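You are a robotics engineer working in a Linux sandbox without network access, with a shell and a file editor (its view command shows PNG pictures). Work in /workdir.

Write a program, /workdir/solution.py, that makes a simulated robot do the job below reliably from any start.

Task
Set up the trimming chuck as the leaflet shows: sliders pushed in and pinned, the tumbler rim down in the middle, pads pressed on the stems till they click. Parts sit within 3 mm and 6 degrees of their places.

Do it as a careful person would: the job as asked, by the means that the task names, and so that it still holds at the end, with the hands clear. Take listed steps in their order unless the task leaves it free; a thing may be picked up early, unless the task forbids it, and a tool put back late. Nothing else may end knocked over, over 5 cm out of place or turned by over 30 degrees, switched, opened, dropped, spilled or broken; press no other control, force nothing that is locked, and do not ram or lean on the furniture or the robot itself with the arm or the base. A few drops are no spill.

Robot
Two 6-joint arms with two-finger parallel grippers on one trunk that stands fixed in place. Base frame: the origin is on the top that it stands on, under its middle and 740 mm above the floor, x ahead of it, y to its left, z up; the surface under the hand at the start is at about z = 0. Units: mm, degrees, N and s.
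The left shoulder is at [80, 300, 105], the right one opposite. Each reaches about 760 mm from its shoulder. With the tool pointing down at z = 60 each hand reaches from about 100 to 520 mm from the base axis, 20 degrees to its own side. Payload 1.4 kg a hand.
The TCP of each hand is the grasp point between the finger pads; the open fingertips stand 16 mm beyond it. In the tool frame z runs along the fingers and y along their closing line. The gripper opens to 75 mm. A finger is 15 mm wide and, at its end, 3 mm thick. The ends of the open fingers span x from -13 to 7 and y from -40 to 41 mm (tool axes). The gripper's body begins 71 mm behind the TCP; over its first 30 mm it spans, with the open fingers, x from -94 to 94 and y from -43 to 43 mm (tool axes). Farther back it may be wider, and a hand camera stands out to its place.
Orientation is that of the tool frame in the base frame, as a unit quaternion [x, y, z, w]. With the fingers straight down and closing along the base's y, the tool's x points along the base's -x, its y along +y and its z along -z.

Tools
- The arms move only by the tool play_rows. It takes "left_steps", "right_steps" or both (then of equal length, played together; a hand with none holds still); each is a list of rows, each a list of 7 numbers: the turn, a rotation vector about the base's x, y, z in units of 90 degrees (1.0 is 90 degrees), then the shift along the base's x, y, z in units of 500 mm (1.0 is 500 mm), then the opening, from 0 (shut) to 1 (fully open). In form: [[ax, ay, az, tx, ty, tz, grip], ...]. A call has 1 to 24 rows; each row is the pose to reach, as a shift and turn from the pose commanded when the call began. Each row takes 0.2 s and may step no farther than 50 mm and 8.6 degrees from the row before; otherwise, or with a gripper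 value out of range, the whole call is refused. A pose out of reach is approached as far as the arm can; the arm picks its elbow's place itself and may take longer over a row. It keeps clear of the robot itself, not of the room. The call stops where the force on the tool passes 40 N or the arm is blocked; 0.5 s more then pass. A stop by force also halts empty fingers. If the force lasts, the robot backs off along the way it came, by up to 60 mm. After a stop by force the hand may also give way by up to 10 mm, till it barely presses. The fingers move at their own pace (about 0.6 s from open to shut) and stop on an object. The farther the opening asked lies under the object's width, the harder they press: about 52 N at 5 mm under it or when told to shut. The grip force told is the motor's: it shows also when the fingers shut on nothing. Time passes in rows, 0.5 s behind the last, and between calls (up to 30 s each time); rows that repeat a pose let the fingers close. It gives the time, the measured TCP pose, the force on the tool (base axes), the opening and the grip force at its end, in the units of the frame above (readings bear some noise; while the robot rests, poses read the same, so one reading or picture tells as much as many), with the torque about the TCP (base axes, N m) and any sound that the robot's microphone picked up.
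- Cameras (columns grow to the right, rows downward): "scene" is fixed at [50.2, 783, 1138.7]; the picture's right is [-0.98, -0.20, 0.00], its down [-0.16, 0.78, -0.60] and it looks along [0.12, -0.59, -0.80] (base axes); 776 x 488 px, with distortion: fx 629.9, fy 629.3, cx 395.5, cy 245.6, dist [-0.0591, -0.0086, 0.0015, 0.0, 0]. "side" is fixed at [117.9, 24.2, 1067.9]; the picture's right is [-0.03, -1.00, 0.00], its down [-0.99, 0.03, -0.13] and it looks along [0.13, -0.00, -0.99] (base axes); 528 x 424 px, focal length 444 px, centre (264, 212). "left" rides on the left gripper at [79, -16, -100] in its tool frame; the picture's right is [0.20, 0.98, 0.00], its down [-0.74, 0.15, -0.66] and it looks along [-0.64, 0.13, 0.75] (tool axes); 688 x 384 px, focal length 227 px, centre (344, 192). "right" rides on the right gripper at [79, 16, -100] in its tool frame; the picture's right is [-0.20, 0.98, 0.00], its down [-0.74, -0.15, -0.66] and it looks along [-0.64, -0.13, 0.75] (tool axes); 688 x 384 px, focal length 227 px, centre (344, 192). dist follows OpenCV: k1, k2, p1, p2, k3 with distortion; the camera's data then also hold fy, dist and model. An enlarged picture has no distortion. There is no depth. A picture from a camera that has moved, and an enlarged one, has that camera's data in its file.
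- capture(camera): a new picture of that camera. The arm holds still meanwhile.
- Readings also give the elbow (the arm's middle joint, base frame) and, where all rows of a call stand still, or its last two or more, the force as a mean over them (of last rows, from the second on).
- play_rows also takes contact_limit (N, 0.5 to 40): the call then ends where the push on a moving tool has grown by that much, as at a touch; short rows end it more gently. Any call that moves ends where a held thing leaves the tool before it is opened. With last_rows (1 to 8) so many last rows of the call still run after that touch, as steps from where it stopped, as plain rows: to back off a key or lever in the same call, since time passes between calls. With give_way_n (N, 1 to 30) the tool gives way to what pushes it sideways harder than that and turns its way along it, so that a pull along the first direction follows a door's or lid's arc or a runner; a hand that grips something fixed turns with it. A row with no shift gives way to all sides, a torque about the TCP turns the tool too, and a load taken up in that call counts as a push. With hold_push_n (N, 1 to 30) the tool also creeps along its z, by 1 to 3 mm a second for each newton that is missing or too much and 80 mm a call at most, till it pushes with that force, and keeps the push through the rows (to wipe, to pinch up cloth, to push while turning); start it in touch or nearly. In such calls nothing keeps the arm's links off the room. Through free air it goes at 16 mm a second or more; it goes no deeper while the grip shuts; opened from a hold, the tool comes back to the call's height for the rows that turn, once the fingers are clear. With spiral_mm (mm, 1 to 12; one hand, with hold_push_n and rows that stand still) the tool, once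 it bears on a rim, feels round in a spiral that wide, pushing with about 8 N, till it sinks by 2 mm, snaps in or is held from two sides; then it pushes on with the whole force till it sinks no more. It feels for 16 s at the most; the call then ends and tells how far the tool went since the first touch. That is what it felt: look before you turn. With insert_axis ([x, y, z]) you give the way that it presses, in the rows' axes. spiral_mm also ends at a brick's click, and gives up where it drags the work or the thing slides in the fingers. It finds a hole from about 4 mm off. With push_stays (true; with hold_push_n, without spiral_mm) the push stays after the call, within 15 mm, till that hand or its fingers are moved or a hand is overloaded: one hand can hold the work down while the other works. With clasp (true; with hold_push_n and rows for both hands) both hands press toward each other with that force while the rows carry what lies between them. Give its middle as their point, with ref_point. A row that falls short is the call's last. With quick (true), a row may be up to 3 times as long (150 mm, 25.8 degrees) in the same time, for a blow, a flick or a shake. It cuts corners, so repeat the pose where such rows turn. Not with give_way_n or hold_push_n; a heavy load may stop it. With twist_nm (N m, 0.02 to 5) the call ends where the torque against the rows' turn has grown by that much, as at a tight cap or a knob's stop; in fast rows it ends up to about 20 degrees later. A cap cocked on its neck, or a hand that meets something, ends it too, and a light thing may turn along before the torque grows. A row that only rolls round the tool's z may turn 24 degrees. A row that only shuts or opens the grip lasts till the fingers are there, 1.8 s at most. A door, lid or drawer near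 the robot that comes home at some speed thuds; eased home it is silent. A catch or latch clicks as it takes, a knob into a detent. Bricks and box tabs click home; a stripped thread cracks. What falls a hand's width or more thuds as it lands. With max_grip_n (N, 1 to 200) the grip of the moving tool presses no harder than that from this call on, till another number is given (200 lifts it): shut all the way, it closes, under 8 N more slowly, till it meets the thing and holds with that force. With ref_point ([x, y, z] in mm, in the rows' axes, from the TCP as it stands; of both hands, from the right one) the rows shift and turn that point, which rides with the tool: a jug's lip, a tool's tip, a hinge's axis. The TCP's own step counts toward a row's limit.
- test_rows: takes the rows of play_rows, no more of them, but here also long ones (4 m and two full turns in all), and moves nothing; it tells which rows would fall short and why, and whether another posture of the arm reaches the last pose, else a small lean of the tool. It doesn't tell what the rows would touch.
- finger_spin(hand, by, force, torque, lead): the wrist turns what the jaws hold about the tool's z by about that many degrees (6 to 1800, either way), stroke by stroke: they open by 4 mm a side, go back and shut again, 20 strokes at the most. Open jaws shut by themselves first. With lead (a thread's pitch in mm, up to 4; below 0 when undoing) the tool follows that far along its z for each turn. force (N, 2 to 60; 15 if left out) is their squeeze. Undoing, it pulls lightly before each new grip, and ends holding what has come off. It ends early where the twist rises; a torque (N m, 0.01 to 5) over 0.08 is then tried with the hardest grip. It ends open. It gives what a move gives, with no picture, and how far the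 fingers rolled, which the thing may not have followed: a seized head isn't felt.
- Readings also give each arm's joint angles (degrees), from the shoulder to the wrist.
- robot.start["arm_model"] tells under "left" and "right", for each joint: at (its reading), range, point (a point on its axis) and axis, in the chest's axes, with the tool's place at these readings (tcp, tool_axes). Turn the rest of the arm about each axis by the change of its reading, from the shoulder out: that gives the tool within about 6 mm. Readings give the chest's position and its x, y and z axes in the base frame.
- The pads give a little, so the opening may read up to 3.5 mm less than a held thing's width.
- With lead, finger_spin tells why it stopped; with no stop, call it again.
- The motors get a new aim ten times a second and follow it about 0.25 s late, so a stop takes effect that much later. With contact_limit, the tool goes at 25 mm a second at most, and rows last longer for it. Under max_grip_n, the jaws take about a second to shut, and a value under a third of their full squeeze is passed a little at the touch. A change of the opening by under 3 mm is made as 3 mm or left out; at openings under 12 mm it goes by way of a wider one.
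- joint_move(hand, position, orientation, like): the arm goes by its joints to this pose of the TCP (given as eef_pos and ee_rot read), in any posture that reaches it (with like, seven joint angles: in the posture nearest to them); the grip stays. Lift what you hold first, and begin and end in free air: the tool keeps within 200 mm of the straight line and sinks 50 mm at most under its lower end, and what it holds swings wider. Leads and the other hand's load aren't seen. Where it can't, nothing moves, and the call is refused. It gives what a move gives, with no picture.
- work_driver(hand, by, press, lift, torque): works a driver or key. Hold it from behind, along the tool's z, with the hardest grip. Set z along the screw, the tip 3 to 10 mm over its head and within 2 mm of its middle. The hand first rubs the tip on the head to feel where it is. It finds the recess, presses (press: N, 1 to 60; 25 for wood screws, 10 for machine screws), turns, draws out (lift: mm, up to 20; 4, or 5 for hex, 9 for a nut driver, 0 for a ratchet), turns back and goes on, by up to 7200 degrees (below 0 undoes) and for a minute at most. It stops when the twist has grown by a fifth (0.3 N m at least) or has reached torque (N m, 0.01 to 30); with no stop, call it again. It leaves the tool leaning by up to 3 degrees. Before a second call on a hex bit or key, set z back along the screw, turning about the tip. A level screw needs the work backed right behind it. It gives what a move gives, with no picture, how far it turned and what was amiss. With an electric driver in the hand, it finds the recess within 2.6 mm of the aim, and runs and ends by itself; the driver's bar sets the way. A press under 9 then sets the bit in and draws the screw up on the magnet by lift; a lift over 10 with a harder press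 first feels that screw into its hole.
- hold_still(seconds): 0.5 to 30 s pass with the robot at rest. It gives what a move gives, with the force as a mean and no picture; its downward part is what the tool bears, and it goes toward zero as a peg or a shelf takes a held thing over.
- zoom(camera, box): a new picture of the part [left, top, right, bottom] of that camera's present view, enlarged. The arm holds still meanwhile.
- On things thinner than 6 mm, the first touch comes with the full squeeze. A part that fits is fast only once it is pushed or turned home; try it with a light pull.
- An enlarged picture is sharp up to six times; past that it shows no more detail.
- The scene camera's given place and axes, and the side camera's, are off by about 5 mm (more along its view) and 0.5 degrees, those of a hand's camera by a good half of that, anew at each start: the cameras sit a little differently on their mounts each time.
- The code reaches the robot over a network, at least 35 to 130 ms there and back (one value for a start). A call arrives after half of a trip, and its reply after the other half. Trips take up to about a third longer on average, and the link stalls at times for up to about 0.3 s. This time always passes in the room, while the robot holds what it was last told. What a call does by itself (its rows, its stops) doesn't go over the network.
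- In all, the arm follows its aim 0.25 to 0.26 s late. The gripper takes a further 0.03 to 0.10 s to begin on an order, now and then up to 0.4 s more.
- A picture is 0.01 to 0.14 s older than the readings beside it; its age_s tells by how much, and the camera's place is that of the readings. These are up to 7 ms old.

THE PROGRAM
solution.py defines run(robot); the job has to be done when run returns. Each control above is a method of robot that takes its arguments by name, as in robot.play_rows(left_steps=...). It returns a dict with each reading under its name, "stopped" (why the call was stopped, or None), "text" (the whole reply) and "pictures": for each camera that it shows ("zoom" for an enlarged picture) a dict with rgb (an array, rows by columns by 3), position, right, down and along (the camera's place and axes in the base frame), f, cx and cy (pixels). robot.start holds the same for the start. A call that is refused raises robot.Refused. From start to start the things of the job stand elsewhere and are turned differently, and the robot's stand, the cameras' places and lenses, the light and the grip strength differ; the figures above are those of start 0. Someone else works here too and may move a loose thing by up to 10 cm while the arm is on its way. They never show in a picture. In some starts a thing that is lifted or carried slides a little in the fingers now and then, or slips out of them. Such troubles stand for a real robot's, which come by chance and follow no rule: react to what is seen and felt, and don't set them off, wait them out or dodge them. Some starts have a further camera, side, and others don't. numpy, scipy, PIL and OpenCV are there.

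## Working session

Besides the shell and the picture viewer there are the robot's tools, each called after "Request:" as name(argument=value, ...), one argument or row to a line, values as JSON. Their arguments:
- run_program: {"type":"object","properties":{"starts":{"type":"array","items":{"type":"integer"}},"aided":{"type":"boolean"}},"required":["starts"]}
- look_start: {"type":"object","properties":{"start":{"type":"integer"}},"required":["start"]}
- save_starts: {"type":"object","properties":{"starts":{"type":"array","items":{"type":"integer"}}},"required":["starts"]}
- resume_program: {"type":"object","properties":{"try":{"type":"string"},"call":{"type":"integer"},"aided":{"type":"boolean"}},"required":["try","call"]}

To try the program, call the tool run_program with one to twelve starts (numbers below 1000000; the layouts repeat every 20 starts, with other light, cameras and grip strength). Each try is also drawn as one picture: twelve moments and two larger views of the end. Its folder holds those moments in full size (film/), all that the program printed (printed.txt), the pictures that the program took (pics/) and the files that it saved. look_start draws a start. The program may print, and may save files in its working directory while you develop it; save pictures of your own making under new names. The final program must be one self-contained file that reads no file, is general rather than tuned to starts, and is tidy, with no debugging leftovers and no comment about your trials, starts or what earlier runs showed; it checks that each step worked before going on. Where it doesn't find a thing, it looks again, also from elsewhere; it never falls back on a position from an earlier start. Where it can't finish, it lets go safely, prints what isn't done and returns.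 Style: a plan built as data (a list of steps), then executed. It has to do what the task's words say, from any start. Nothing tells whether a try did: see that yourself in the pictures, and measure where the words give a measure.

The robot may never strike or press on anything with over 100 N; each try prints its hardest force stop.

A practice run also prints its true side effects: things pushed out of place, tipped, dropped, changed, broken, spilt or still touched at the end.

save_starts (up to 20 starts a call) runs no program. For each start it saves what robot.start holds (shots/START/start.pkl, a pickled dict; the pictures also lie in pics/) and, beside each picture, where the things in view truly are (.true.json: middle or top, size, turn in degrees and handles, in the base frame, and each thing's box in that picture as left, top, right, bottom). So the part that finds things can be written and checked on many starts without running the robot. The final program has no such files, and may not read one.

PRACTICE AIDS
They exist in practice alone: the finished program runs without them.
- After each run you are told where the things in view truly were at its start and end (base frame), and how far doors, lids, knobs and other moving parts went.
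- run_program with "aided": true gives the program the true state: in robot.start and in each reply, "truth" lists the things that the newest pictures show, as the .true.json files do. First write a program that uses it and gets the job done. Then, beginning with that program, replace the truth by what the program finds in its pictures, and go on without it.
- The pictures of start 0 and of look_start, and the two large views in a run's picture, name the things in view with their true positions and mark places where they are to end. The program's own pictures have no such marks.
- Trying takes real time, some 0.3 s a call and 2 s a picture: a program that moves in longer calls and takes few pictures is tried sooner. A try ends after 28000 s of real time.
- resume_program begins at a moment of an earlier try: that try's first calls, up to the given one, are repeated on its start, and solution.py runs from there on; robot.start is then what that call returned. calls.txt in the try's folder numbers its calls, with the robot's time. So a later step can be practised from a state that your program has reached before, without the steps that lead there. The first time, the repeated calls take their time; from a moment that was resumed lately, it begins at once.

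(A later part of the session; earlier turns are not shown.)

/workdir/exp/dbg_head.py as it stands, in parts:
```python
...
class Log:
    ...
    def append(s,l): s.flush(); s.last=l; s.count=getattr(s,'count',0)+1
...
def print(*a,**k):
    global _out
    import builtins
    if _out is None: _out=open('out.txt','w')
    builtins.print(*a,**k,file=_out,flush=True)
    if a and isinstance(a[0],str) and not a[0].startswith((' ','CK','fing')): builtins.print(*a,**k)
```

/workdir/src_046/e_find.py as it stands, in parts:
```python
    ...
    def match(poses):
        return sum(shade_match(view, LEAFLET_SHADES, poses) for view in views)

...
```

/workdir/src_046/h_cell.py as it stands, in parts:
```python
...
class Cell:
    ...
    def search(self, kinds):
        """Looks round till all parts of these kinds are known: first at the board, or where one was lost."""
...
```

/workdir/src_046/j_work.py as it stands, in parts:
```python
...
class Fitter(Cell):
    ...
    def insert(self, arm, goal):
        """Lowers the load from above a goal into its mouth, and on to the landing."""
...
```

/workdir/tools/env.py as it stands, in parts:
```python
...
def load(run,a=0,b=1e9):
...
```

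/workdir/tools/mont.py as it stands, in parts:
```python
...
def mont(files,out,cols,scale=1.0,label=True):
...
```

Request:
run_program(
  starts=[614,615,627,636,651,679],
)

```text
start 614: the program ran to its end; ended at 678 s after 438 calls; force stops 0; side effects: none; picture: runs/047_start614/film.png
truly, at the start (base frame, mm): jaw slider middle [428.0, 309.0, 26.0], turned -151.0 degrees; locking pin middle [395.0, 365.0, 30.0], turned -90.0 degrees; jaw stem middle [395.0, -75.0, 42.0], turned -90.0 degrees; jaw slider middle [324.0, 294.0, 26.0], turned 69.0 degrees; locking pin middle [340.0, 365.0, 30.0], turned -90.0 degrees; jaw stem middle [345.0, -75.0, 42.0], turned -90.0 degrees; jaw slider middle [216.0, 267.0, 26.0], turned 149.0 degrees; locking pin middle [285.0, 365.0, 30.0], turned -90.0 degrees; jaw stem middle [295.0, -75.0, 42.0], turned -90.0 degrees; upturned tumbler middle [113.0, -87.0, 43.0], turned -138.0 degrees; jaw pad middle [455.0, -145.0, 17.0], turned -138.0 degrees; jaw pad middle [193.0, -133.0, 22.0], turned 34.0 degrees; jaw pad middle [264.0, -155.0, 22.0], turned 90.0 degrees; chuck plate middle [305.0, 100.0, 28.0], turned -90.0 degrees; chuck board middle [305.0, 100.0, 14.0], turned -90.0 degrees; chuck leaflet middle [582.0, 119.0, 133.0], turned -93.0 degrees
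truly, at the end (base frame, mm): jaw slider middle [276.0, 151.0, 50.0], turned 120.0 degrees; locking pin middle [268.0, 164.0, 46.0], turned -155.0 degrees; jaw stem middle [285.0, 65.0, 74.0], turned -59.0 degrees; jaw slider middle [364.0, 100.0, 50.0], turned 1.0 degrees; locking pin middle [268.0, 36.0, 46.0], turned 138.0 degrees; jaw stem middle [346.0, 100.0, 74.0], turned -75.0 degrees; jaw slider middle [276.0, 49.0, 50.0], turned -119.0 degrees; locking pin middle [379.0, 100.0, 46.0], turned -118.0 degrees; jaw stem middle [285.0, 136.0, 74.0], turned -60.0 degrees; upturned tumbler middle [306.0, 100.0, 71.0], turned -57.0 degrees; jaw pad middle [285.0, 65.0, 102.0], turned -115.0 degrees; jaw pad middle [346.0, 100.0, 102.0], turned 81.0 degrees; jaw pad middle [285.0, 136.0, 102.0], turned 115.0 degrees; orange t-shirt middle [314.0, 682.0, 32.0], its own corners (two of the hem, then the upper outer ends) [[309.0, 761.0, 1.0], [319.0, 689.0, 1.0], [216.0, 632.0, 1.0], [391.0, 737.0, 1.0]], the middle of its top edge [292.0, 598.0, 5.0], 21% lying open; chuck plate middle [305.0, 100.0, 28.0], turned -90.0 degrees; chuck board middle [305.0, 100.0, 14.0], turned -90.0 degrees
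The chuck is set up.

start 615: the program ran to its end; ended at 728 s after 476 calls; force stops 0; side effects: none; picture: runs/047_start615/film.png
truly, at the start (base frame, mm): jaw slider middle [490.0, 204.0, 26.0], turned -5.0 degrees; locking pin middle [445.0, 265.0, 30.0], turned -90.0 degrees; jaw stem middle [445.0, -175.0, 42.0], turned -90.0 degrees; jaw slider middle [363.0, 204.0, 26.0], turned -105.0 degrees; locking pin middle [390.0, 265.0, 30.0], turned -90.0 degrees; jaw stem middle [395.0, -175.0, 42.0], turned -90.0 degrees; jaw slider middle [296.0, 173.0, 26.0], turned 16.0 degrees; locking pin middle [335.0, 265.0, 30.0], turned -90.0 degrees; jaw stem middle [345.0, -175.0, 42.0], turned -90.0 degrees; upturned tumbler middle [167.0, -172.0, 43.0], turned -133.0 degrees; jaw pad middle [450.0, -255.0, 22.0], turned 90.0 degrees; jaw pad middle [473.0, -306.0, 22.0], turned 174.0 degrees; jaw pad middle [314.0, -263.0, 22.0], turned 128.0 degrees; orange t-shirt middle [364.0, 582.0, 32.0], its own corners (two of the hem, then the upper outer ends) [[359.0, 661.0, 1.0], [369.0, 589.0, 1.0], [266.0, 532.0, 1.0], [441.0, 637.0, 1.0]], the middle of its top edge [342.0, 498.0, 5.0], 21% lying open; chuck plate middle [355.0, 0.0, 28.0], turned -90.0 degrees; chuck board middle [355.0, 0.0, 14.0], turned -90.0 degrees
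truly, at the end (base frame, mm): jaw slider middle [414.0, 0.0, 50.0], turned 0.0 degrees; locking pin middle [318.0, 64.0, 46.0], turned -149.0 degrees; jaw stem middle [396.0, -1.0, 74.0], turned -58.0 degrees; jaw slider middle [325.0, 51.0, 50.0], turned 120.0 degrees; locking pin middle [429.0, 0.0, 46.0], turned -105.0 degrees; jaw stem middle [334.0, 35.0, 74.0], turned -58.0 degrees; jaw slider middle [325.0, -52.0, 50.0], turned -120.0 degrees; locking pin middle [318.0, -64.0, 46.0], turned 145.0 degrees; jaw stem middle [334.0, -36.0, 74.0], turned -75.0 degrees; upturned tumbler middle [354.0, 0.0, 71.0], turned -149.0 degrees; jaw pad middle [396.0, -1.0, 102.0], turned 105.0 degrees; jaw pad middle [334.0, -36.0, 102.0], turned -125.0 degrees; jaw pad middle [334.0, 35.0, 102.0], turned -157.0 degrees; orange t-shirt middle [364.0, 582.0, 32.0], its own corners (two of the hem, then the upper outer ends) [[359.0, 661.0, 1.0], [369.0, 589.0, 1.0], [266.0, 532.0, 1.0], [441.0, 637.0, 1.0]], the middle of its top edge [342.0, 498.0, 5.0], 21% lying open; chuck plate middle [355.0, 0.0, 28.0], turned -90.0 degrees; chuck board middle [355.0, 0.0, 14.0], turned -90.0 degrees
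Trouble with 'pin slider 2': the pin didn't go in
The chuck is set up.

start 627: the program ran to its end; ended at 871 s after 541 calls; force stops 0; side effects: none; picture: runs/047_start627/film.png
truly, at the start (base frame, mm): jaw slider middle [448.0, 225.0, 26.0], turned 0.0 degrees; locking pin middle [445.0, 315.0, 30.0], turned -90.0 degrees; jaw stem middle [445.0, -125.0, 42.0], turned -90.0 degrees; jaw slider middle [360.0, 225.0, 26.0], turned 0.0 degrees; locking pin middle [390.0, 315.0, 30.0], turned -90.0 degrees; jaw stem middle [395.0, -125.0, 42.0], turned -90.0 degrees; jaw slider middle [272.0, 211.0, 26.0], turned 92.0 degrees; locking pin middle [335.0, 315.0, 30.0], turned -90.0 degrees; jaw stem middle [345.0, -125.0, 42.0], turned -90.0 degrees; upturned tumbler middle [130.0, -140.0, 24.0], turned 78.0 degrees; jaw pad middle [473.0, -253.0, 22.0], turned 84.0 degrees; jaw pad middle [407.0, -280.0, 17.0], turned 177.0 degrees; jaw pad middle [285.0, -181.0, 22.0], turned -7.0 degrees; chuck plate middle [355.0, 50.0, 28.0], turned -90.0 degrees; chuck board middle [355.0, 50.0, 14.0], turned -90.0 degrees; chuck leaflet middle [627.0, 61.0, 133.0], turned -85.0 degrees
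truly, at the end (base frame, mm): jaw slider middle [414.0, 50.0, 50.0], turned 0.0 degrees; locking pin middle [318.0, 114.0, 46.0], turned -148.0 degrees; jaw stem middle [395.0, 50.0, 74.0], turned -75.0 degrees; jaw slider middle [325.0, -1.0, 50.0], turned -120.0 degrees; locking pin middle [429.0, 50.0, 46.0], turned -98.0 degrees; jaw stem middle [334.0, 85.0, 74.0], turned -59.0 degrees; jaw slider middle [325.0, 101.0, 50.0], turned 120.0 degrees; locking pin middle [318.0, -14.0, 46.0], turned 161.0 degrees; jaw stem middle [334.0, 14.0, 74.0], turned -63.0 degrees; upturned tumbler middle [355.0, 51.0, 71.0], turned -113.0 degrees; jaw pad middle [334.0, 85.0, 102.0], turned 163.0 degrees; jaw pad middle [334.0, 14.0, 102.0], turned -79.0 degrees; jaw pad middle [395.0, 50.0, 102.0], turned -9.0 degrees; orange t-shirt middle [364.0, 632.0, 32.0], its own corners (two of the hem, then the upper outer ends) [[359.0, 711.0, 1.0], [369.0, 639.0, 1.0], [266.0, 582.0, 1.0], [441.0, 687.0, 1.0]], the middle of its top edge [342.0, 548.0, 5.0], 21% lying open; chuck plate middle [355.0, 50.0, 28.0], turned -90.0 degrees; chuck board middle [355.0, 50.0, 14.0], turned -90.0 degrees
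Trouble with 'pin slider 3': the pin didn't go in
The chuck is set up.

start 636: the program ran to its end; ended at 760 s after 470 calls; force stops 0; side effects: none; picture: runs/047_start636/film.png
truly, at the start (base frame, mm): jaw slider middle [460.0, 256.0, 26.0], turned -118.0 degrees; locking pin middle [445.0, 315.0, 30.0], turned -90.0 degrees; jaw stem middle [445.0, -125.0, 42.0], turned -90.0 degrees; jaw slider middle [360.0, 225.0, 26.0], turned 0.0 degrees; locking pin middle [390.0, 315.0, 30.0], turned -90.0 degrees; jaw stem middle [395.0, -125.0, 42.0], turned -90.0 degrees; jaw slider middle [182.0, 193.0, 14.0], turned -50.0 degrees; locking pin middle [335.0, 315.0, 30.0], turned -90.0 degrees; jaw stem middle [345.0, -125.0, 42.0], turned -90.0 degrees; upturned tumbler middle [131.0, -154.0, 24.0], turned 89.0 degrees; jaw pad middle [515.0, -173.0, 17.0], turned -93.0 degrees; jaw pad middle [484.0, -250.0, 22.0], turned 155.0 degrees; jaw pad middle [320.0, -229.0, 22.0], turned -168.0 degrees; chuck plate middle [355.0, 50.0, 28.0], turned -90.0 degrees; chuck board middle [355.0, 50.0, 14.0], turned -90.0 degrees; chuck leaflet middle [631.0, 129.0, 133.0], turned -88.0 degrees
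truly, at the end (base frame, mm): jaw slider middle [325.0, 101.0, 50.0], turned 120.0 degrees; locking pin middle [318.0, 114.0, 46.0], turned -150.0 degrees; jaw stem middle [395.0, 50.0, 74.0], turned -75.0 degrees; jaw slider middle [325.0, -2.0, 50.0], turned -120.0 degrees; locking pin middle [429.0, 50.0, 46.0], turned -86.0 degrees; jaw stem middle [335.0, 85.0, 74.0], turned -60.0 degrees; jaw slider middle [414.0, 50.0, 50.0], turned 0.0 degrees; locking pin middle [317.0, -14.0, 46.0], turned 166.0 degrees; jaw stem middle [334.0, 14.0, 74.0], turned -75.0 degrees; upturned tumbler middle [354.0, 51.0, 71.0], turned 93.0 degrees; jaw pad middle [335.0, 85.0, 102.0], turned 35.0 degrees; jaw pad middle [334.0, 14.0, 102.0], turned -156.0 degrees; jaw pad middle [395.0, 50.0, 102.0], turned -153.0 degrees; orange t-shirt middle [364.0, 632.0, 32.0], its own corners (two of the hem, then the upper outer ends) [[359.0, 711.0, 1.0], [369.0, 639.0, 1.0], [266.0, 582.0, 1.0], [441.0, 687.0, 1.0]], the middle of its top edge [342.0, 548.0, 5.0], 21% lying open; chuck plate middle [355.0, 50.0, 28.0], turned -90.0 degrees; chuck board middle [355.0, 50.0, 14.0], turned -90.0 degrees
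The chuck is set up.

start 651: the program ran to its end; ended at 697 s after 451 calls; force stops 0; side effects: none; picture: runs/047_start651/film.png
truly, at the start (base frame, mm): jaw slider middle [462.0, 216.0, 26.0], turned -119.0 degrees; locking pin middle [445.0, 315.0, 30.0], turned -90.0 degrees; jaw stem middle [445.0, -125.0, 42.0], turned -90.0 degrees; jaw slider middle [360.0, 225.0, 26.0], turned 0.0 degrees; locking pin middle [390.0, 315.0, 30.0], turned -90.0 degrees; jaw stem middle [395.0, -125.0, 42.0], turned -90.0 degrees; jaw slider middle [272.0, 225.0, 26.0], turned 0.0 degrees; locking pin middle [264.0, 291.0, 29.0], turned 97.0 degrees; jaw stem middle [345.0, -125.0, 42.0], turned -90.0 degrees; upturned tumbler middle [152.0, -153.0, 24.0], turned -96.0 degrees; jaw pad middle [478.0, -220.0, 22.0], turned -165.0 degrees; jaw pad middle [398.0, -198.0, 22.0], turned 91.0 degrees; jaw pad middle [314.0, -205.0, 22.0], turned 90.0 degrees; chuck plate middle [355.0, 50.0, 28.0], turned -90.0 degrees; chuck board middle [355.0, 50.0, 14.0], turned -90.0 degrees; chuck leaflet middle [633.0, 133.0, 133.0], turned -93.0 degrees
truly, at the end (base frame, mm): jaw slider middle [325.0, 101.0, 50.0], turned 120.0 degrees; locking pin middle [318.0, 114.0, 46.0], turned -152.0 degrees; jaw stem middle [396.0, 50.0, 74.0], turned -75.0 degrees; jaw slider middle [414.0, 50.0, 50.0], turned 0.0 degrees; locking pin middle [318.0, -14.0, 46.0], turned 156.0 degrees; jaw stem middle [334.0, 85.0, 74.0], turned -59.0 degrees; jaw slider middle [326.0, -1.0, 50.0], turned -119.0 degrees; locking pin middle [429.0, 50.0, 46.0], turned 101.0 degrees; jaw stem middle [334.0, 15.0, 74.0], turned -75.0 degrees; upturned tumbler middle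 [355.0, 51.0, 71.0], turned 86.0 degrees; jaw pad middle [396.0, 50.0, 102.0], turned -159.0 degrees; jaw pad middle [334.0, 15.0, 102.0], turned 140.0 degrees; jaw pad middle [334.0, 85.0, 102.0], turned 105.0 degrees; orange t-shirt middle [364.0, 632.0, 32.0], its own corners (two of the hem, then the upper outer ends) [[359.0, 711.0, 1.0], [369.0, 639.0, 1.0], [266.0, 582.0, 1.0], [441.0, 687.0, 1.0]], the middle of its top edge [342.0, 548.0, 5.0], 21% lying open; chuck plate middle [355.0, 50.0, 28.0], turned -90.0 degrees; chuck board middle [355.0, 50.0, 14.0], turned -90.0 degrees
The chuck is set up.

start 679: the program ran to its end; ended at 657 s after 444 calls; force stops 0; side effects: none; picture: runs/047_start679/film.png
truly, at the start (base frame, mm): jaw slider middle [411.0, 125.0, 26.0], turned 59.0 degrees; locking pin middle [433.0, 215.0, 29.0], turned -179.0 degrees; jaw stem middle [395.0, -225.0, 42.0], turned -90.0 degrees; jaw slider middle [330.0, 129.0, 26.0], turned 156.0 degrees; locking pin middle [340.0, 215.0, 30.0], turned -90.0 degrees; jaw stem middle [345.0, -225.0, 42.0], turned -90.0 degrees; jaw slider middle [247.0, 139.0, 26.0], turned 146.0 degrees; locking pin middle [285.0, 215.0, 30.0], turned -90.0 degrees; jaw stem middle [295.0, -225.0, 42.0], turned -90.0 degrees; upturned tumbler middle [137.0, -231.0, 48.0], turned 151.0 degrees; jaw pad middle [440.0, -291.0, 22.0], turned -22.0 degrees; jaw pad middle [431.0, -358.0, 22.0], turned 26.0 degrees; jaw pad middle [267.0, -263.0, 22.0], turned -171.0 degrees; orange t-shirt middle [314.0, 532.0, 32.0], its own corners (two of the hem, then the upper outer ends) [[309.0, 611.0, 1.0], [319.0, 539.0, 1.0], [216.0, 482.0, 1.0], [391.0, 587.0, 1.0]], the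 middle of its top edge [292.0, 448.0, 5.0], 21% lying open; chuck plate middle [305.0, -50.0, 28.0], turned -90.0 degrees; chuck board middle [305.0, -50.0, 14.0], turned -90.0 degrees
truly, at the end (base frame, mm): jaw slider middle [364.0, -50.0, 50.0], turned 0.0 degrees; locking pin middle [268.0, -114.0, 46.0], turned 72.0 degrees; jaw stem middle [285.0, -85.0, 74.0], turned -60.0 degrees; jaw slider middle [276.0, 1.0, 50.0], turned 120.0 degrees; locking pin middle [379.0, -50.0, 46.0], turned -79.0 degrees; jaw stem middle [346.0, -50.0, 74.0], turned -58.0 degrees; jaw slider middle [275.0, -101.0, 50.0], turned -120.0 degrees; locking pin middle [268.0, 14.0, 46.0], turned -133.0 degrees; jaw stem middle [285.0, -14.0, 74.0], turned -44.0 degrees; upturned tumbler middle [305.0, -49.0, 71.0], turned -124.0 degrees; jaw pad middle [346.0, -50.0, 102.0], turned -18.0 degrees; jaw pad middle [285.0, -85.0, 102.0], turned 91.0 degrees; jaw pad middle [285.0, -14.0, 102.0], turned -96.0 degrees; orange t-shirt middle [314.0, 532.0, 32.0], its own corners (two of the hem, then the upper outer ends) [[309.0, 611.0, 1.0], [319.0, 539.0, 1.0], [216.0, 482.0, 1.0], [391.0, 587.0, 1.0]], the middle of its top edge [292.0, 448.0, 5.0], 21% lying open; chuck plate middle [305.0, -50.0, 28.0], turned -90.0 degrees; chuck board middle [305.0, -50.0, 14.0], turned -90.0 degrees
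The chuck is set up.
```

```bash
cd /workdir; ls runs/047_start615/pics | sed -n '1,6p'; ls runs/047_start615/film runs/047_start627/film; for s in 615 627; do echo $s; awk '$2>200 && $2<470' runs/047_start$s/calls.txt | awk '{printf "%s:%d%s ", $1,$2,substr($4,1,1)}'; echo; done; cat tools/mont.py
```

```text
000_left.json
000_left.png
000_right.json
000_right.png
000_scene.json
000_scene.png
runs/047_start615/film:
00_0s.png
01_32s.png
02_78s.png
03_108s.png
04_139s.png
05_177s.png
06_242s.png
07_303s.png
08_377s.png
09_468s.png
10_614s.png
11_728s.png

runs/047_start627/film:
00_0s.png
01_30s.png
02_85s.png
03_115s.png
04_152s.png
05_216s.png
06_270s.png
07_374s.png
08_465s.png
09_577s.png
10_795s.png
11_871s.png
615
114:200p 115:201p 116:204p 117:205p 118:208p 119:212p 120:213p 121:213c 122:214z 123:216p 124:218p 125:219c 126:219z 127:225p 128:225c 129:225z 130:226p 131:229p 132:229c 133:229z 134:232p 135:234p 136:236p 137:241p 138:242p 139:242c 140:243z 141:246p 142:246c 143:246z 144:249p 145:252p 146:254p 147:257p 148:259p 149:260p 150:260c 151:260z 152:262p 153:264p 154:264c 155:264z 156:271p 157:272p 158:272c 159:272z 160:274p 161:276p 162:276c 163:276z 164:278p 165:280p 166:284p 167:284c 168:284z 169:287p 170:287c 171:287z 172:290p 173:293p 174:296p 175:298p 176:298p 177:299c 178:299z 179:301p 180:303p 181:303c 182:303z 183:306p 184:307p 185:307c 186:307z 187:309p 188:311p 189:312p 190:316p 191:316c 192:317z 193:319p 194:320c 195:320z 196:322p 197:325p 198:328p 199:331p 200:333p 201:335p 202:337p 203:337c 204:337z 205:340p 206:344p 207:344c 208:345z 209:346p 210:348p 211:348c 212:349z 213:351p 214:352p 215:353p 216:356p 217:358p 218:358c 219:358z 220:361p 221:363p 222:363c 223:364z 224:370p 225:372p 226:372c 227:372z 228:374p 229:376p 230:376c 231:377z 232:378p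 233:380p 234:384p 235:384c 236:384z 237:387p 238:387c 239:387z 240:390p 241:393p 242:396p 243:398p 244:399p 245:399c 246:399z 247:401p 248:403p 249:403c 250:403z 251:407p 252:408c 253:408z 254:409p 255:411p 256:412c 257:412z 258:413p 259:415p 260:419p 261:419c 262:420z 263:423p 264:423c 265:423z 266:426p 267:429p 268:431p 269:433p 270:434p 271:434c 272:434z 273:436p 274:438p 275:438c 276:438z 277:443p 278:447p 279:447c 280:447z 281:449p 282:451p 283:451c 284:451z 285:453p 286:455p 287:458p 288:458c 289:458z 290:461p 291:461c 292:461z 293:465p 294:468p 
627
119:202p 120:204p 121:204c 122:204z 123:206p 124:208p 125:208c 126:208z 127:214p 128:214c 129:214z 130:216p 131:218p 132:218c 133:218z 134:222p 135:224p 136:226p 137:227p 138:233p 139:234p 140:234c 141:234z 142:237p 143:237c 144:237z 145:240p 146:243p 147:245p 148:248p 149:250p 150:251p 151:251c 152:251z 153:252p 154:254p 155:255c 156:255z 157:261p 158:261c 159:261z 160:263p 161:265p 162:265c 163:265z 164:267p 165:269p 166:273p 167:273c 168:273z 169:276p 170:276c 171:276z 172:279p 173:282p 174:284p 175:287p 176:288p 177:288c 178:288z 179:289p 180:291p 181:292c 182:292z 183:296p 184:296c 185:296z 186:297p 187:299p 188:299c 189:300z 190:302p 191:305p 192:306p 193:308p 194:312p 195:312c 196:313z 197:315p 198:316c 199:316z 200:319p 201:321p 202:324p 203:326p 204:327p 205:327c 206:327z 207:330p 208:331p 209:331c 210:331z 211:334p 212:335p 213:335c 214:335z 215:337p 216:338p 217:340p 218:344p 219:344c 220:345z 221:347p 222:348c 223:348z 224:351p 225:354p 226:356p 227:357p 228:359p 229:359c 230:359z 231:362p 232:367p 233:367c 234:367z 235:369p 236:371p 237:371c 238:371z 239:373p 240:374p 241:375p 242:379p 243:380p 244:380c 245:380z 246:382p 247:384p 248:385c 249:385z 250:390p 251:393p 252:393c 253:393z 254:394p 255:397p 256:397c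 257:397z 258:399p 259:401p 260:405p 261:405c 262:405z 263:408p 264:408c 265:408z 266:411p 267:414p 268:416p 269:419p 270:422p 271:423p 272:424p 273:427p 274:427c 275:427z 276:430p 277:432p 278:435p 279:436p 280:437p 281:440p 282:440c 283:440z 284:443p 285:445p 286:448p 287:451p 288:453p 289:455p 290:456p 291:456c 292:456z 293:457p 294:459p 295:459c 296:460z 297:464p 298:468p 299:468c 300:468z 
import sys
from PIL import Image, ImageDraw
def mont(files,out,cols,scale=1.0,label=True):
    ims=[Image.open(f).convert('RGB') for f in files]
    ims=[i.resize((int(i.width*scale),int(i.height*scale)),Image.LANCZOS) for i in ims]
    w=max(i.width for i in ims);h=max(i.height for i in ims)
    rows=(len(ims)+cols-1)//cols
    M=Image.new('RGB',(w*cols,h*rows))
    for k,i in enumerate(ims):
        if label: ImageDraw.Draw(i).text((3,3),files[k][-34:],fill=(0,255,255))
        M.paste(i,((k%cols)*w,(k//cols)*h))
    M.save(out)
if __name__=='__main__':
    mont(sys.argv[4:],sys.argv[1],int(sys.argv[2]),float(sys.argv[3]))
```

```bash
cd /workdir && ls runs/047_start615/pics | grep zoom | grep png | wc -l; grep -c zoom runs/047_start615/calls.txt; ls runs/047_start615/pics | grep png | sed -n '40,46p'; python - <<'E'
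import glob,sys
sys.path.insert(0,'tools')
from mont import mont
for s,a,b in((615,140,232),(627,255,345)):
    z=[int(l.split()[0]) for l in open(f'runs/047_start{s}/calls.txt') if 'zoom' in l]
    f=sorted(glob.glob(f'runs/047_start{s}/pics/*zoom*.png'))
    sel=[(n,p) for n,p in zip(z,f) if a<=n<=b]
    print(s,[(n,p[-12:-9]) for n,p in sel])
    mont([p for n,p in sel][:24],f'v/p{s}.png',4,0.5)
E
```

```text
102
102
094_left.png
095_zoom.png
097_left.png
098_zoom.png
111_left.png
112_zoom.png
115_left.png
615 [(140, '166'), (143, '169'), (151, '178'), (155, '182'), (159, '187'), (163, '191'), (168, '196'), (171, '200'), (178, '207'), (182, '212'), (186, '216'), (192, '222'), (195, '226'), (204, '236'), (208, '240'), (212, '244'), (219, '252'), (223, '256'), (227, '260'), (231, '265')]
627 [(257, '292'), (262, '297'), (265, '300'), (275, '311'), (283, '320'), (292, '329'), (296, '333'), (300, '338'), (304, '342'), (309, '347'), (312, '350'), (320, '359'), (324, '363'), (327, '366'), (331, '370'), (337, '377'), (340, '380')]
```

View /workdir/v/p615.png

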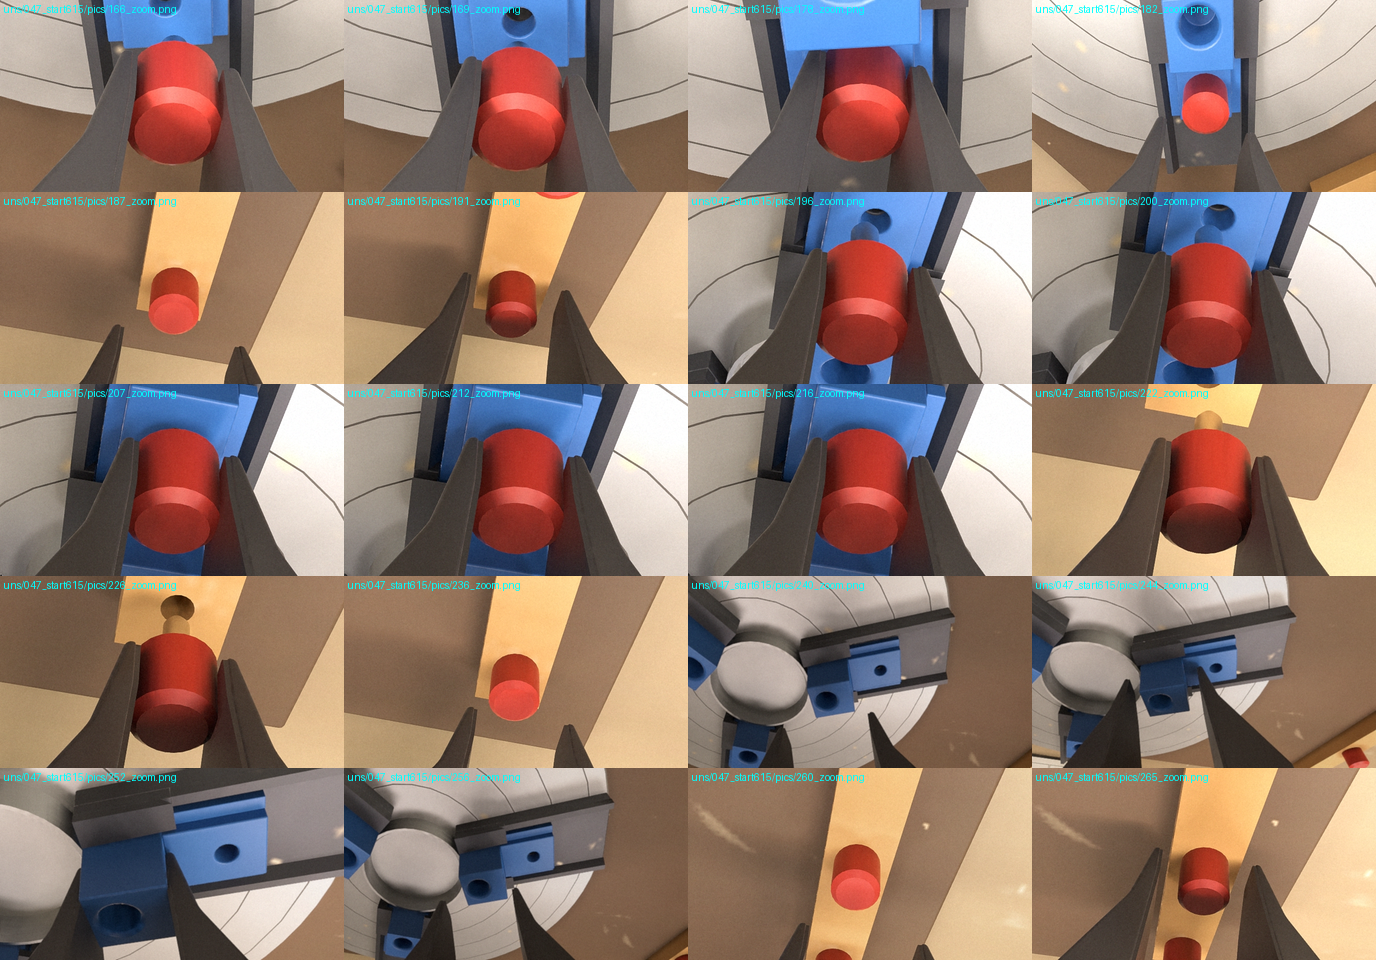

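View /workdir/v/p627.png

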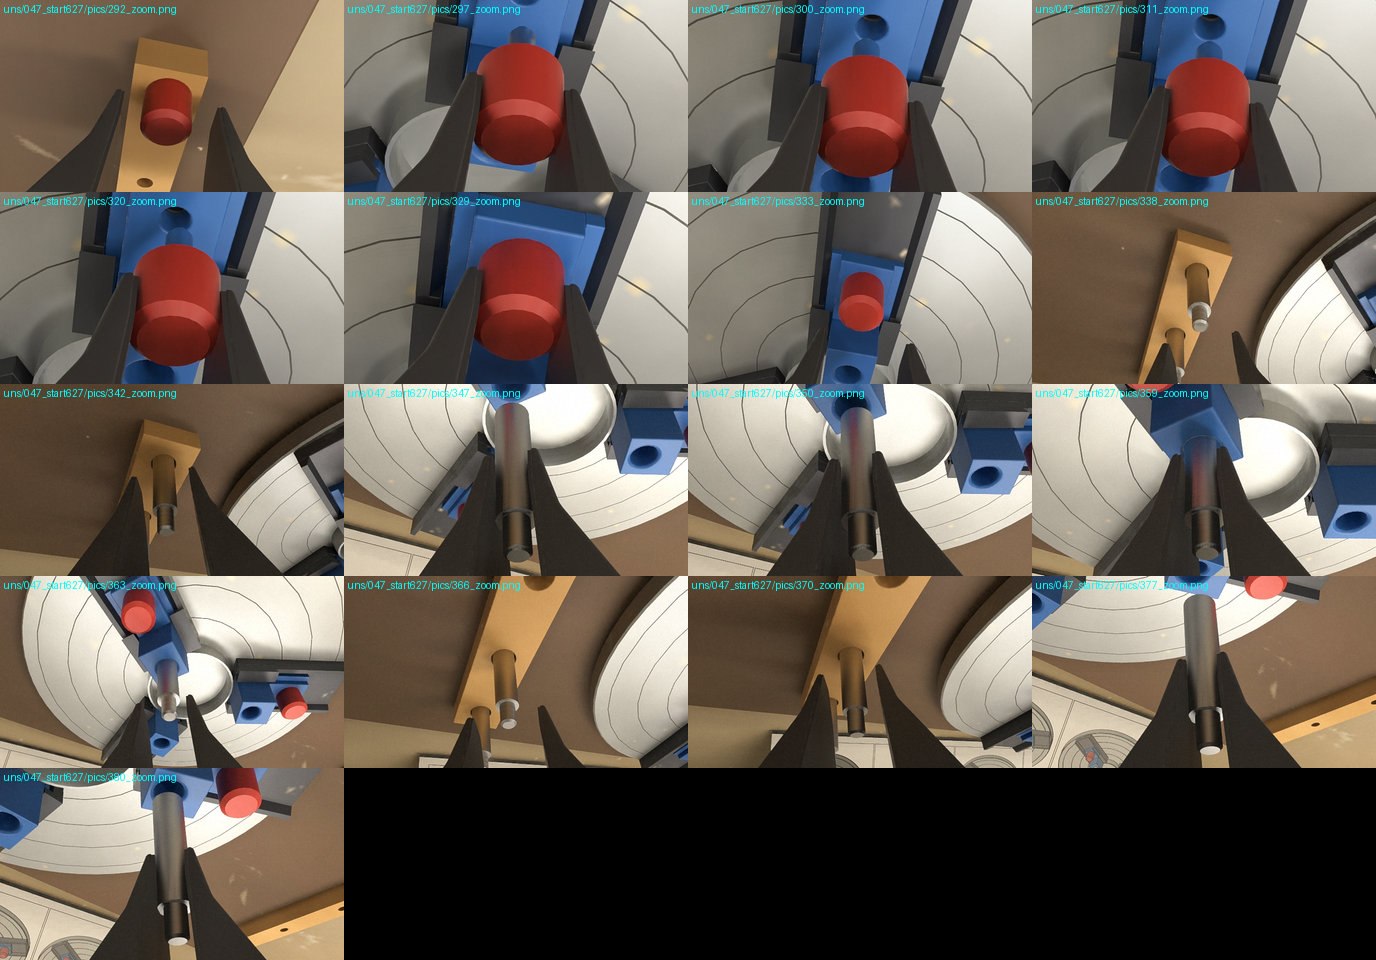

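```bash
cd /workdir && python - <<'E'
import glob,json,numpy as np
for s,a,b in((615,165,290),(627,215,400)):
    print(s)
    for f in sorted(glob.glob(f'runs/047_start{s}/pics/*zoom.json')):
        n=int(f[-13:-10])
        if a<=n<=b:
            d=json.load(open(f)); print(' ',n,np.round(d['position'],1),np.round(d['along'],2),end=';')
    print()
E
```

```text
615
  166 [351.3  -7.6 195.4] [-0.35 -0.61 -0.72];  169 [350.6  -8.9 187.6] [-0.35 -0.59 -0.73];  178 [352.6  -7.3 165.8] [-0.35 -0.6  -0.72];  182 [352.6  -5.3 199. ] [-0.35 -0.59 -0.72];  187 [334.1 247.  172.2] [ 0.8   0.13 -0.58];  191 [343.5 246.4 130.6] [ 0.8   0.14 -0.59];  196 [244.5 132.6 173.9] [ 0.5  -0.62 -0.6 ];  200 [248.2 131.  169.1] [ 0.51 -0.63 -0.59];  207 [248.7 131.9 155.2] [ 0.51 -0.63 -0.59];  212 [248.7 132.3 154.8] [ 0.51 -0.63 -0.59];  216 [248.1 131.9 154.6] [ 0.51 -0.63 -0.59];  222 [342.9 247.9 160.9] [ 0.8   0.13 -0.58];  226 [343.9 246.1 152.1] [ 0.79  0.14 -0.59];  236 [338.5 246.9 166.8] [ 0.79  0.13 -0.59];  240 [239.4  -3.  199.9] [ 0.73  0.22 -0.64];  244 [247.2   1.8 151.2] [ 0.73  0.23 -0.65];  252 [248.4  -0.7 151. ] [ 0.73  0.23 -0.65];  256 [242.5  -3.8 186.7] [ 0.72  0.23 -0.65];  260 [282.6 246.4 176.5] [ 0.81  0.13 -0.57];  265 [289.4 246.9 127.8] [ 0.8   0.13 -0.58];  270 [324.5  -1.7 177.1] [ 0.8  -0.11 -0.59];  273 [323.6  -0.9 171.3] [ 0.79 -0.1  -0.6 ];  281 [3.250e+02 3.000e-01 1.479e+02] [ 0.79 -0.11 -0.6 ];  285 [319.4   1.  181.6] [ 0.79 -0.11 -0.6 ];  288 [331.8 250.7 174.1] [ 0.81  0.1  -0.58];
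627
  219 [343.8 293.3 130.9] [ 0.77  0.16 -0.61];  226 [252.2 188.3 177.2] [ 0.51 -0.59 -0.63];  230 [255.6 188.2 171.6] [ 0.51 -0.59 -0.63];  237 [253.8 187.1 158.9] [ 0.51 -0.59 -0.63];  241 [253.8 187.5 158.4] [ 0.51 -0.58 -0.63];  246 [253.4 187.2 158.4] [ 0.51 -0.59 -0.63];  252 [231.9 297.3 157.3] [ 0.77  0.17 -0.61];  255 [235.7 296.2 152.1] [ 0.77  0.17 -0.62];  263 [231.5 297.9 168. ] [ 0.76  0.16 -0.63];  267 [211.6  47.7 176.1] [ 0.83  0.28 -0.48];  271 [224.3  54.3 132.4] [ 0.83  0.28 -0.49];  279 [226.9  51.5 132.5] [ 0.83  0.27 -0.49];  283 [216.2  45.5 166.9] [ 0.83  0.28 -0.49];  287 [228.3 297.7 181.8] [ 0.77  0.16 -0.62];  292 [238.1 298.1 134.8] [ 0.76  0.16 -0.62];  297 [254.  185.3 185. ] [ 0.52 -0.59 -0.62];  300 [254.8 182.3 176.9] [ 0.52 -0.57 -0.64];  311 [255.9 183.  177.4] [ 0.52 -0.58 -0.63];  320 [256.2 184.1 176.2] [ 0.51 -0.57 -0.64];  329 [257.4 184.5 154.1] [ 0.51 -0.58 -0.64];  333 [257.2 190.6 188.2] [ 0.51 -0.58 -0.64];  338 [ 244.4 -158.8  190.5] [ 0.74  0.25 -0.62];  342 [ 249.  -155.2  139.4] [ 0.74  0.23 -0.63];  347 [248.7 -39.5 210.8] [ 0.66  0.42 -0.63];  350 [250.1 -38.5 199.3] [ 0.65  0.42 -0.63];  359 [249.3 -40.9 172.5] [ 0.66  0.42 -0.63];  363 [245.7 -46.3 208.2] [ 0.65  0.42 -0.63];  366 [ 270.9 -171.3  166.7] [ 0.82  0.28 -0.5 ];  370 [ 288.5 -161.3  120.1] [ 0.83  0.27 -0.49];  377 [259.4  -0.6 193.1] [ 0.57  0.67 -0.48];  380 [260.5  -1.3 182.6] [ 0.57  0.66 -0.49];  389 [260.2  -0.4 158.5] [ 0.56  0.66 -0.49];  393 [255.9 -12.2 193.7] [ 0.57  0.66 -0.49];  397 [ 323.5 -170.2  166.3] [ 0.83  0.27 -0.49];
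```

```bash
cd /workdir && grep -m1 -A26 "take pin" runs/043_start306/out.txt | cut -c1-170; cat > tools/bias.py <<'E'
import glob,re,numpy as np,collections,sys
D=collections.defaultdict(list); M=collections.defaultdict(list)
for f in sorted(sum((glob.glob('/workdir/runs/%s*/out.txt'%r) for r in sys.argv[1:]),[])):
    cur=None
    for l in open(f):
        m=re.match(r' take (\w+) \[.*\] (\w+) to (\w+)',l)
        if m: cur=(m[1],m[3],m[2]); n=0; held=[]
        elif cur and 'press 5.0 N' in l or cur and cur[0]=='tumbler' and 'press 3.0' in l: n+=1
        elif cur and 'held at' in l: held.append([float(x) for x in re.search(r'\[(.*)\]',l)[1].split()])
        elif cur and l.startswith(' put') and held: D[cur].append(held[-1]); M[cur].append((n,len(held)))
for k in sorted(D):
    a=np.array(D[k]); m=np.array(M[k])
    if k[0] in('pin','stem') and k[1]!='None': print(k,len(a),'mean',a.mean(0).round(2),'sd',a.std(0).round(2),'tries>1:',(m[:,0]>1).sum(),'pushes>1:',(m[:,1]>1).sum())
E
python tools/bias.py 027 028 029 030 031 032 034 037 039 040 041 043
```

```text
 take pin [-19.88 265.42  29.13] left to 2 cost 3.1 lean 0
   study pin [-19.86 264.99  29.01] tilt 0 merit 0.88 first 0.88 
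   study pin [-19.78 265.02  28.88] tilt 0 merit 0.85 first 0.85 
   id tumbler new [ 22. 558.  43.] tilt 0 merit 0.22 views 1
   closed 16.6 56.1 [-0.44  0.    0.16]
     lag 1.3
   regard 0.81 101 [-0.38  0.12  0.05] [0.29 0.   0.  ] trim [-0.43 -0.83  0.02]
 put pin 2 [-37.   -64.09  28.8 ] tilt 0
     approach [1.02 1.15 1.13] [ 0.47 -2.13  5.08 -4.17 -1.18 -1.68]
   regard 0.85 104 [-0.07  0.01  0.09] [ 0.1  -0.09 -0.  ] trim [-0.72 -0.49 -0.13]
     approach [-0.34 -0.79 -1.31] [ 0.47 -2.07  4.98 -4.13 -1.18 -1.68]
     approach [ 0.09 -0.14 -0.26] [ 0.47 -2.07  4.98 -4.13 -1.18 -1.68]
     slid [-0.08 -0.13  1.03]
     press 5.0 N short -0.7 [-1.33 -1.26 -0.75] [-2.2, 3.9, 2.2] None
     press 8.0 N short -1.3 [-0.62 -0.42 -1.25] [-2.7, 2.9, 5.4] None
   regard 0.96 98 [ 0.14 -0.08 -0.16] [0.21 0.25 0.  ] trim [0.92 0.95 0.07]
   held at [ 0.44 -0.29  0.04]
   study pin [-37.4  -64.17  45.48] tilt 0 merit 0.94 first 0.94 seat 2 True [ 0.27 -0.36  0.18] 0.2
CK 161 look 36 t=257 cpu=51 MB 207
 take pin [ 35.1  264.95  29.73] left to 0 cost 3.9 lean 10
   study pin [ 34.49 264.94  29.71] tilt 1 merit 0.86 first 0.86 
   study pin [ 34.58 264.96  29.56] tilt 1 merit 0.79 first 0.79 
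   id tumbler new [ 43. 656.  48.] tilt 20 merit 0.21 views 1
   closed 16.6 56.2 [-0.71  0.   -0.23]
     lag 1.5
   regard 0.89 119 [-1.27  0.07  0.35] [ 0.27  0.02 -0.05] trim [0.31 0.51 0.17]
   id pad known [ 151. -293.   16.] tilt 147 merit 0.82 views 2
('pin', '1', 'left') 4 mean [0.73 0.06 3.02] sd [0.91 0.33 2.32] tries>1: 2 pushes>1: 4
('pin', '1', 'right') 3 mean [-0.39 -0.01  2.1 ] sd [0.34 0.26 0.78] tries>1: 1 pushes>1: 3
```

```bash
cd /workdir && cat > tools/bias.py <<'E'
import glob,re,numpy as np,collections,sys
D=collections.defaultdict(list); M=collections.defaultdict(list)
for f in sorted(sum((glob.glob('/workdir/runs/%s*/out.txt'%r) for r in sys.argv[1:]),[])):
    cur=None; side=None
    for l in open(f):
        m=re.match(r' take (\w+) \[.*\] (\w+) to (\w+)',l); p=re.match(r' put (\w+) (\w+)',l)
        if m: side=m[2]
        elif p: cur=(p[1],p[2],side); n=0; held=[]
        elif cur and 'press 5.0 N' in l: n+=1
        elif cur and 'held at' in l: held.append([float(x) for x in re.search(r'\[(.*)\]',l)[1].split()])
        elif cur and (l.startswith('CK') or l.startswith('Trouble')):
            if held: D[cur].append(held[-1]); M[cur].append((n,len(held)))
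            if cur[0]=='pin' and cur[1]!='None' and (n>1 or len(held)!=1): print(f[14:27],cur,n,np.round(held,1).tolist(),l[:50].strip() if l[0]=='T' else '')
            cur=None
for k in sorted(D,key=str):
    a=np.array(D[k]); m=np.array(M[k])
    if k[1]!='None': print(k,len(a),'median',np.median(a,0).round(2),'sd',a.std(0).round(2),'tries>1:',(m[:,0]>1).sum(),'pushes>1:',(m[:,1]>1).sum())
E
python tools/bias.py 027 028 029 030 031 032 034 037 039 040 041 043
```

```text
028_start67/o ('pin', '0', 'left') 3 [[-0.0, 0.5, 0.1]] 
029_start41/o ('pin', '1', 'left') 1 [[1.6, -0.5, 6.9], [1.6, -0.5, 6.9], [0.2, 0.4, -0.0]] 
032_start1/ou ('pin', '0', 'left') 2 [[-0.2, 0.5, 0.0]] 
032_start2/ou ('pin', '1', 'left') 1 [[-0.1, 0.1, 1.6], [-0.0, 0.1, 1.7], [0.0, 0.2, 1.7]] Trouble with 'pin slider 3': the pin didn't go hom
032_start2/ou ('pin', '1', 'left') 1 [[0.4, -0.4, 1.8], [0.5, -0.4, 1.9], [0.5, -0.4, 1.8]] Trouble with 'pin slider 3': the pin didn't go hom
032_start2/ou ('pin', '1', 'left') 1 [[-0.0, -0.2, 1.5], [0.0, -0.2, 1.6], [0.1, -0.1, 1.6]] Trouble with 'pin slider 3': the pin didn't go hom
032_start2/ou ('pin', '1', 'right') 1 [[-0.6, 0.2, 3.2], [-0.6, 0.2, 3.2], [-0.6, 0.2, 3.2]] Trouble with 'pin slider 3': the pin didn't go hom
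032_start2/ou ('pin', '1', 'right') 1 [[-0.7, 0.3, 1.6], [-0.6, 0.2, 1.5], [-0.7, 0.2, 1.4]] Trouble with 'pin slider 3': the pin didn't go hom
032_start2/ou ('pin', '1', 'right') 1 [[0.2, -0.4, 1.7], [0.1, -0.4, 1.7], [0.1, -0.4, 1.7]] Trouble with 'pin slider 3': the pin didn't go hom
037_start19/o ('pin', '0', 'left') 2 [[-0.3, 0.4, 0.1]] 
039_start207/ ('pin', '1', 'left') 1 [[1.7, 0.8, 7.0], [-0.1, 0.4, -0.0]] 
039_start219/ ('pin', '0', 'left') 2 [[-0.0, 0.1, 0.1]] 
041_start0/ou ('pin', '1', 'left') 1 [[2.2, 0.5, 7.0], [2.3, 0.5, 7.0], [2.3, 0.5, 7.0]] Trouble with 'pin slider 3': the pin didn't go in
('pad', '0', 'left') 6 median [ 0.4   0.34 -0.08] sd [0.58 0.52 0.08] tries>1: 0 pushes>1: 0
('pad', '0', 'right') 44 median [-0.14  0.03  0.01] sd [0.36 0.33 0.08] tries>1: 0 pushes>1: 0
('pad', '1', 'left') 26 median [-0.36  0.01 -0.11] sd [0.39 0.32 0.16] tries>1: 0 pushes>1: 0
('pad', '1', 'right') 24 median [0.03 0.22 0.08] sd [0.34 0.37 0.11] tries>1: 0 pushes>1: 0
('pad', '2', 'right') 50 median [-0.12 -0.22 -0.06] sd [0.59 0.29 0.12] tries>1: 0 pushes>1: 0
('pin', '0', 'left') 62 median [-0.06  0.25 -0.02] sd [0.29 0.27 0.14] tries>1: 4 pushes>1: 0
('pin', '1', 'left') 63 median [ 0.08 -0.12 -0.02] sd [0.35 0.27 0.95] tries>1: 0 pushes>1: 6
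('pin', '1', 'right') 3 median [-0.6   0.17  1.68] sd [0.34 0.26 0.78] tries>1: 0 pushes>1: 3
('pin', '2', 'left') 62 median [-0.24 -0.14  0.11] sd [0.28 0.27 0.17] tries>1: 0 pushes>1: 0
('slider', '0', 'left') 60 median [ 0.41  0.28 -0.42] sd [2.79 0.32 0.97] tries>1: 2 pushes>1: 5
('slider', '0', 'right') 3 median [-0.15 -0.11 -0.57] sd [0.06 0.07 0.03] tries>1: 0 pushes>1: 0
('slider', '1', 'left') 63 median [-0.83 -0.33 -0.63] sd [0.53 0.21 0.28] tries>1: 0 pushes>1: 7
('slider', '2', 'left') 55 median [ 0.04  0.21 -0.5 ] sd [0.39 0.35 0.28] tries>1: 0 pushes>1: 2
('slider', '2', 'right') 7 median [-0.8   0.3  -0.42] sd [0.18 0.13 0.43] tries>1: 0 pushes>1: 1
('stem', '0', 'left') 10 median [ 0.57 -0.09  0.05] sd [0.45 0.4  0.34] tries>1: 0 pushes>1: 0
('stem', '0', 'right') 43 median [-0.21 -0.12 -0.03] sd [1.38 1.04 2.45] tries>1: 0 pushes>1: 1
('stem', '1', 'left') 5 median [-0.13 -0.48 -0.08] sd [0.43 0.41 0.24] tries>1: 0 pushes>1: 0
('stem', '1', 'right') 51 median [ 0.19  0.   -0.07] sd [0.39 0.35 0.16] tries>1: 0 pushes>1: 0
('stem', '2', 'left') 2 median [-0.56  0.52 -0.14] sd [0.28 0.   0.  ] tries>1: 0 pushes>1: 0
('stem', '2', 'right') 55 median [ 0.01 -0.2  -0.03] sd [0.53 0.34 0.18] tries>1: 0 pushes>1: 0
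('tumbler', '0', 'left') 37 median [-0.48  1.    0.14] sd [0.75 0.71 0.15] tries>1: 0 pushes>1: 0
('tumbler', '0', 'right') 13 median [-1.08 -0.98  0.09] sd [0.35 0.44 0.09] tries>1: 0 pushes>1: 0
```

```bash
cd /workdir; python - <<'E'
import glob,sys
sys.path.insert(0,'tools')
from mont import mont
mont([sorted(glob.glob(d+'/pics/*zoom*.png'))[-1] for d in sorted(glob.glob('runs/04[67]_start*'))],'v/ends.png',3,0.66)
E
cmp solution.py final_046.py && echo unchanged
```

```text
unchanged
```

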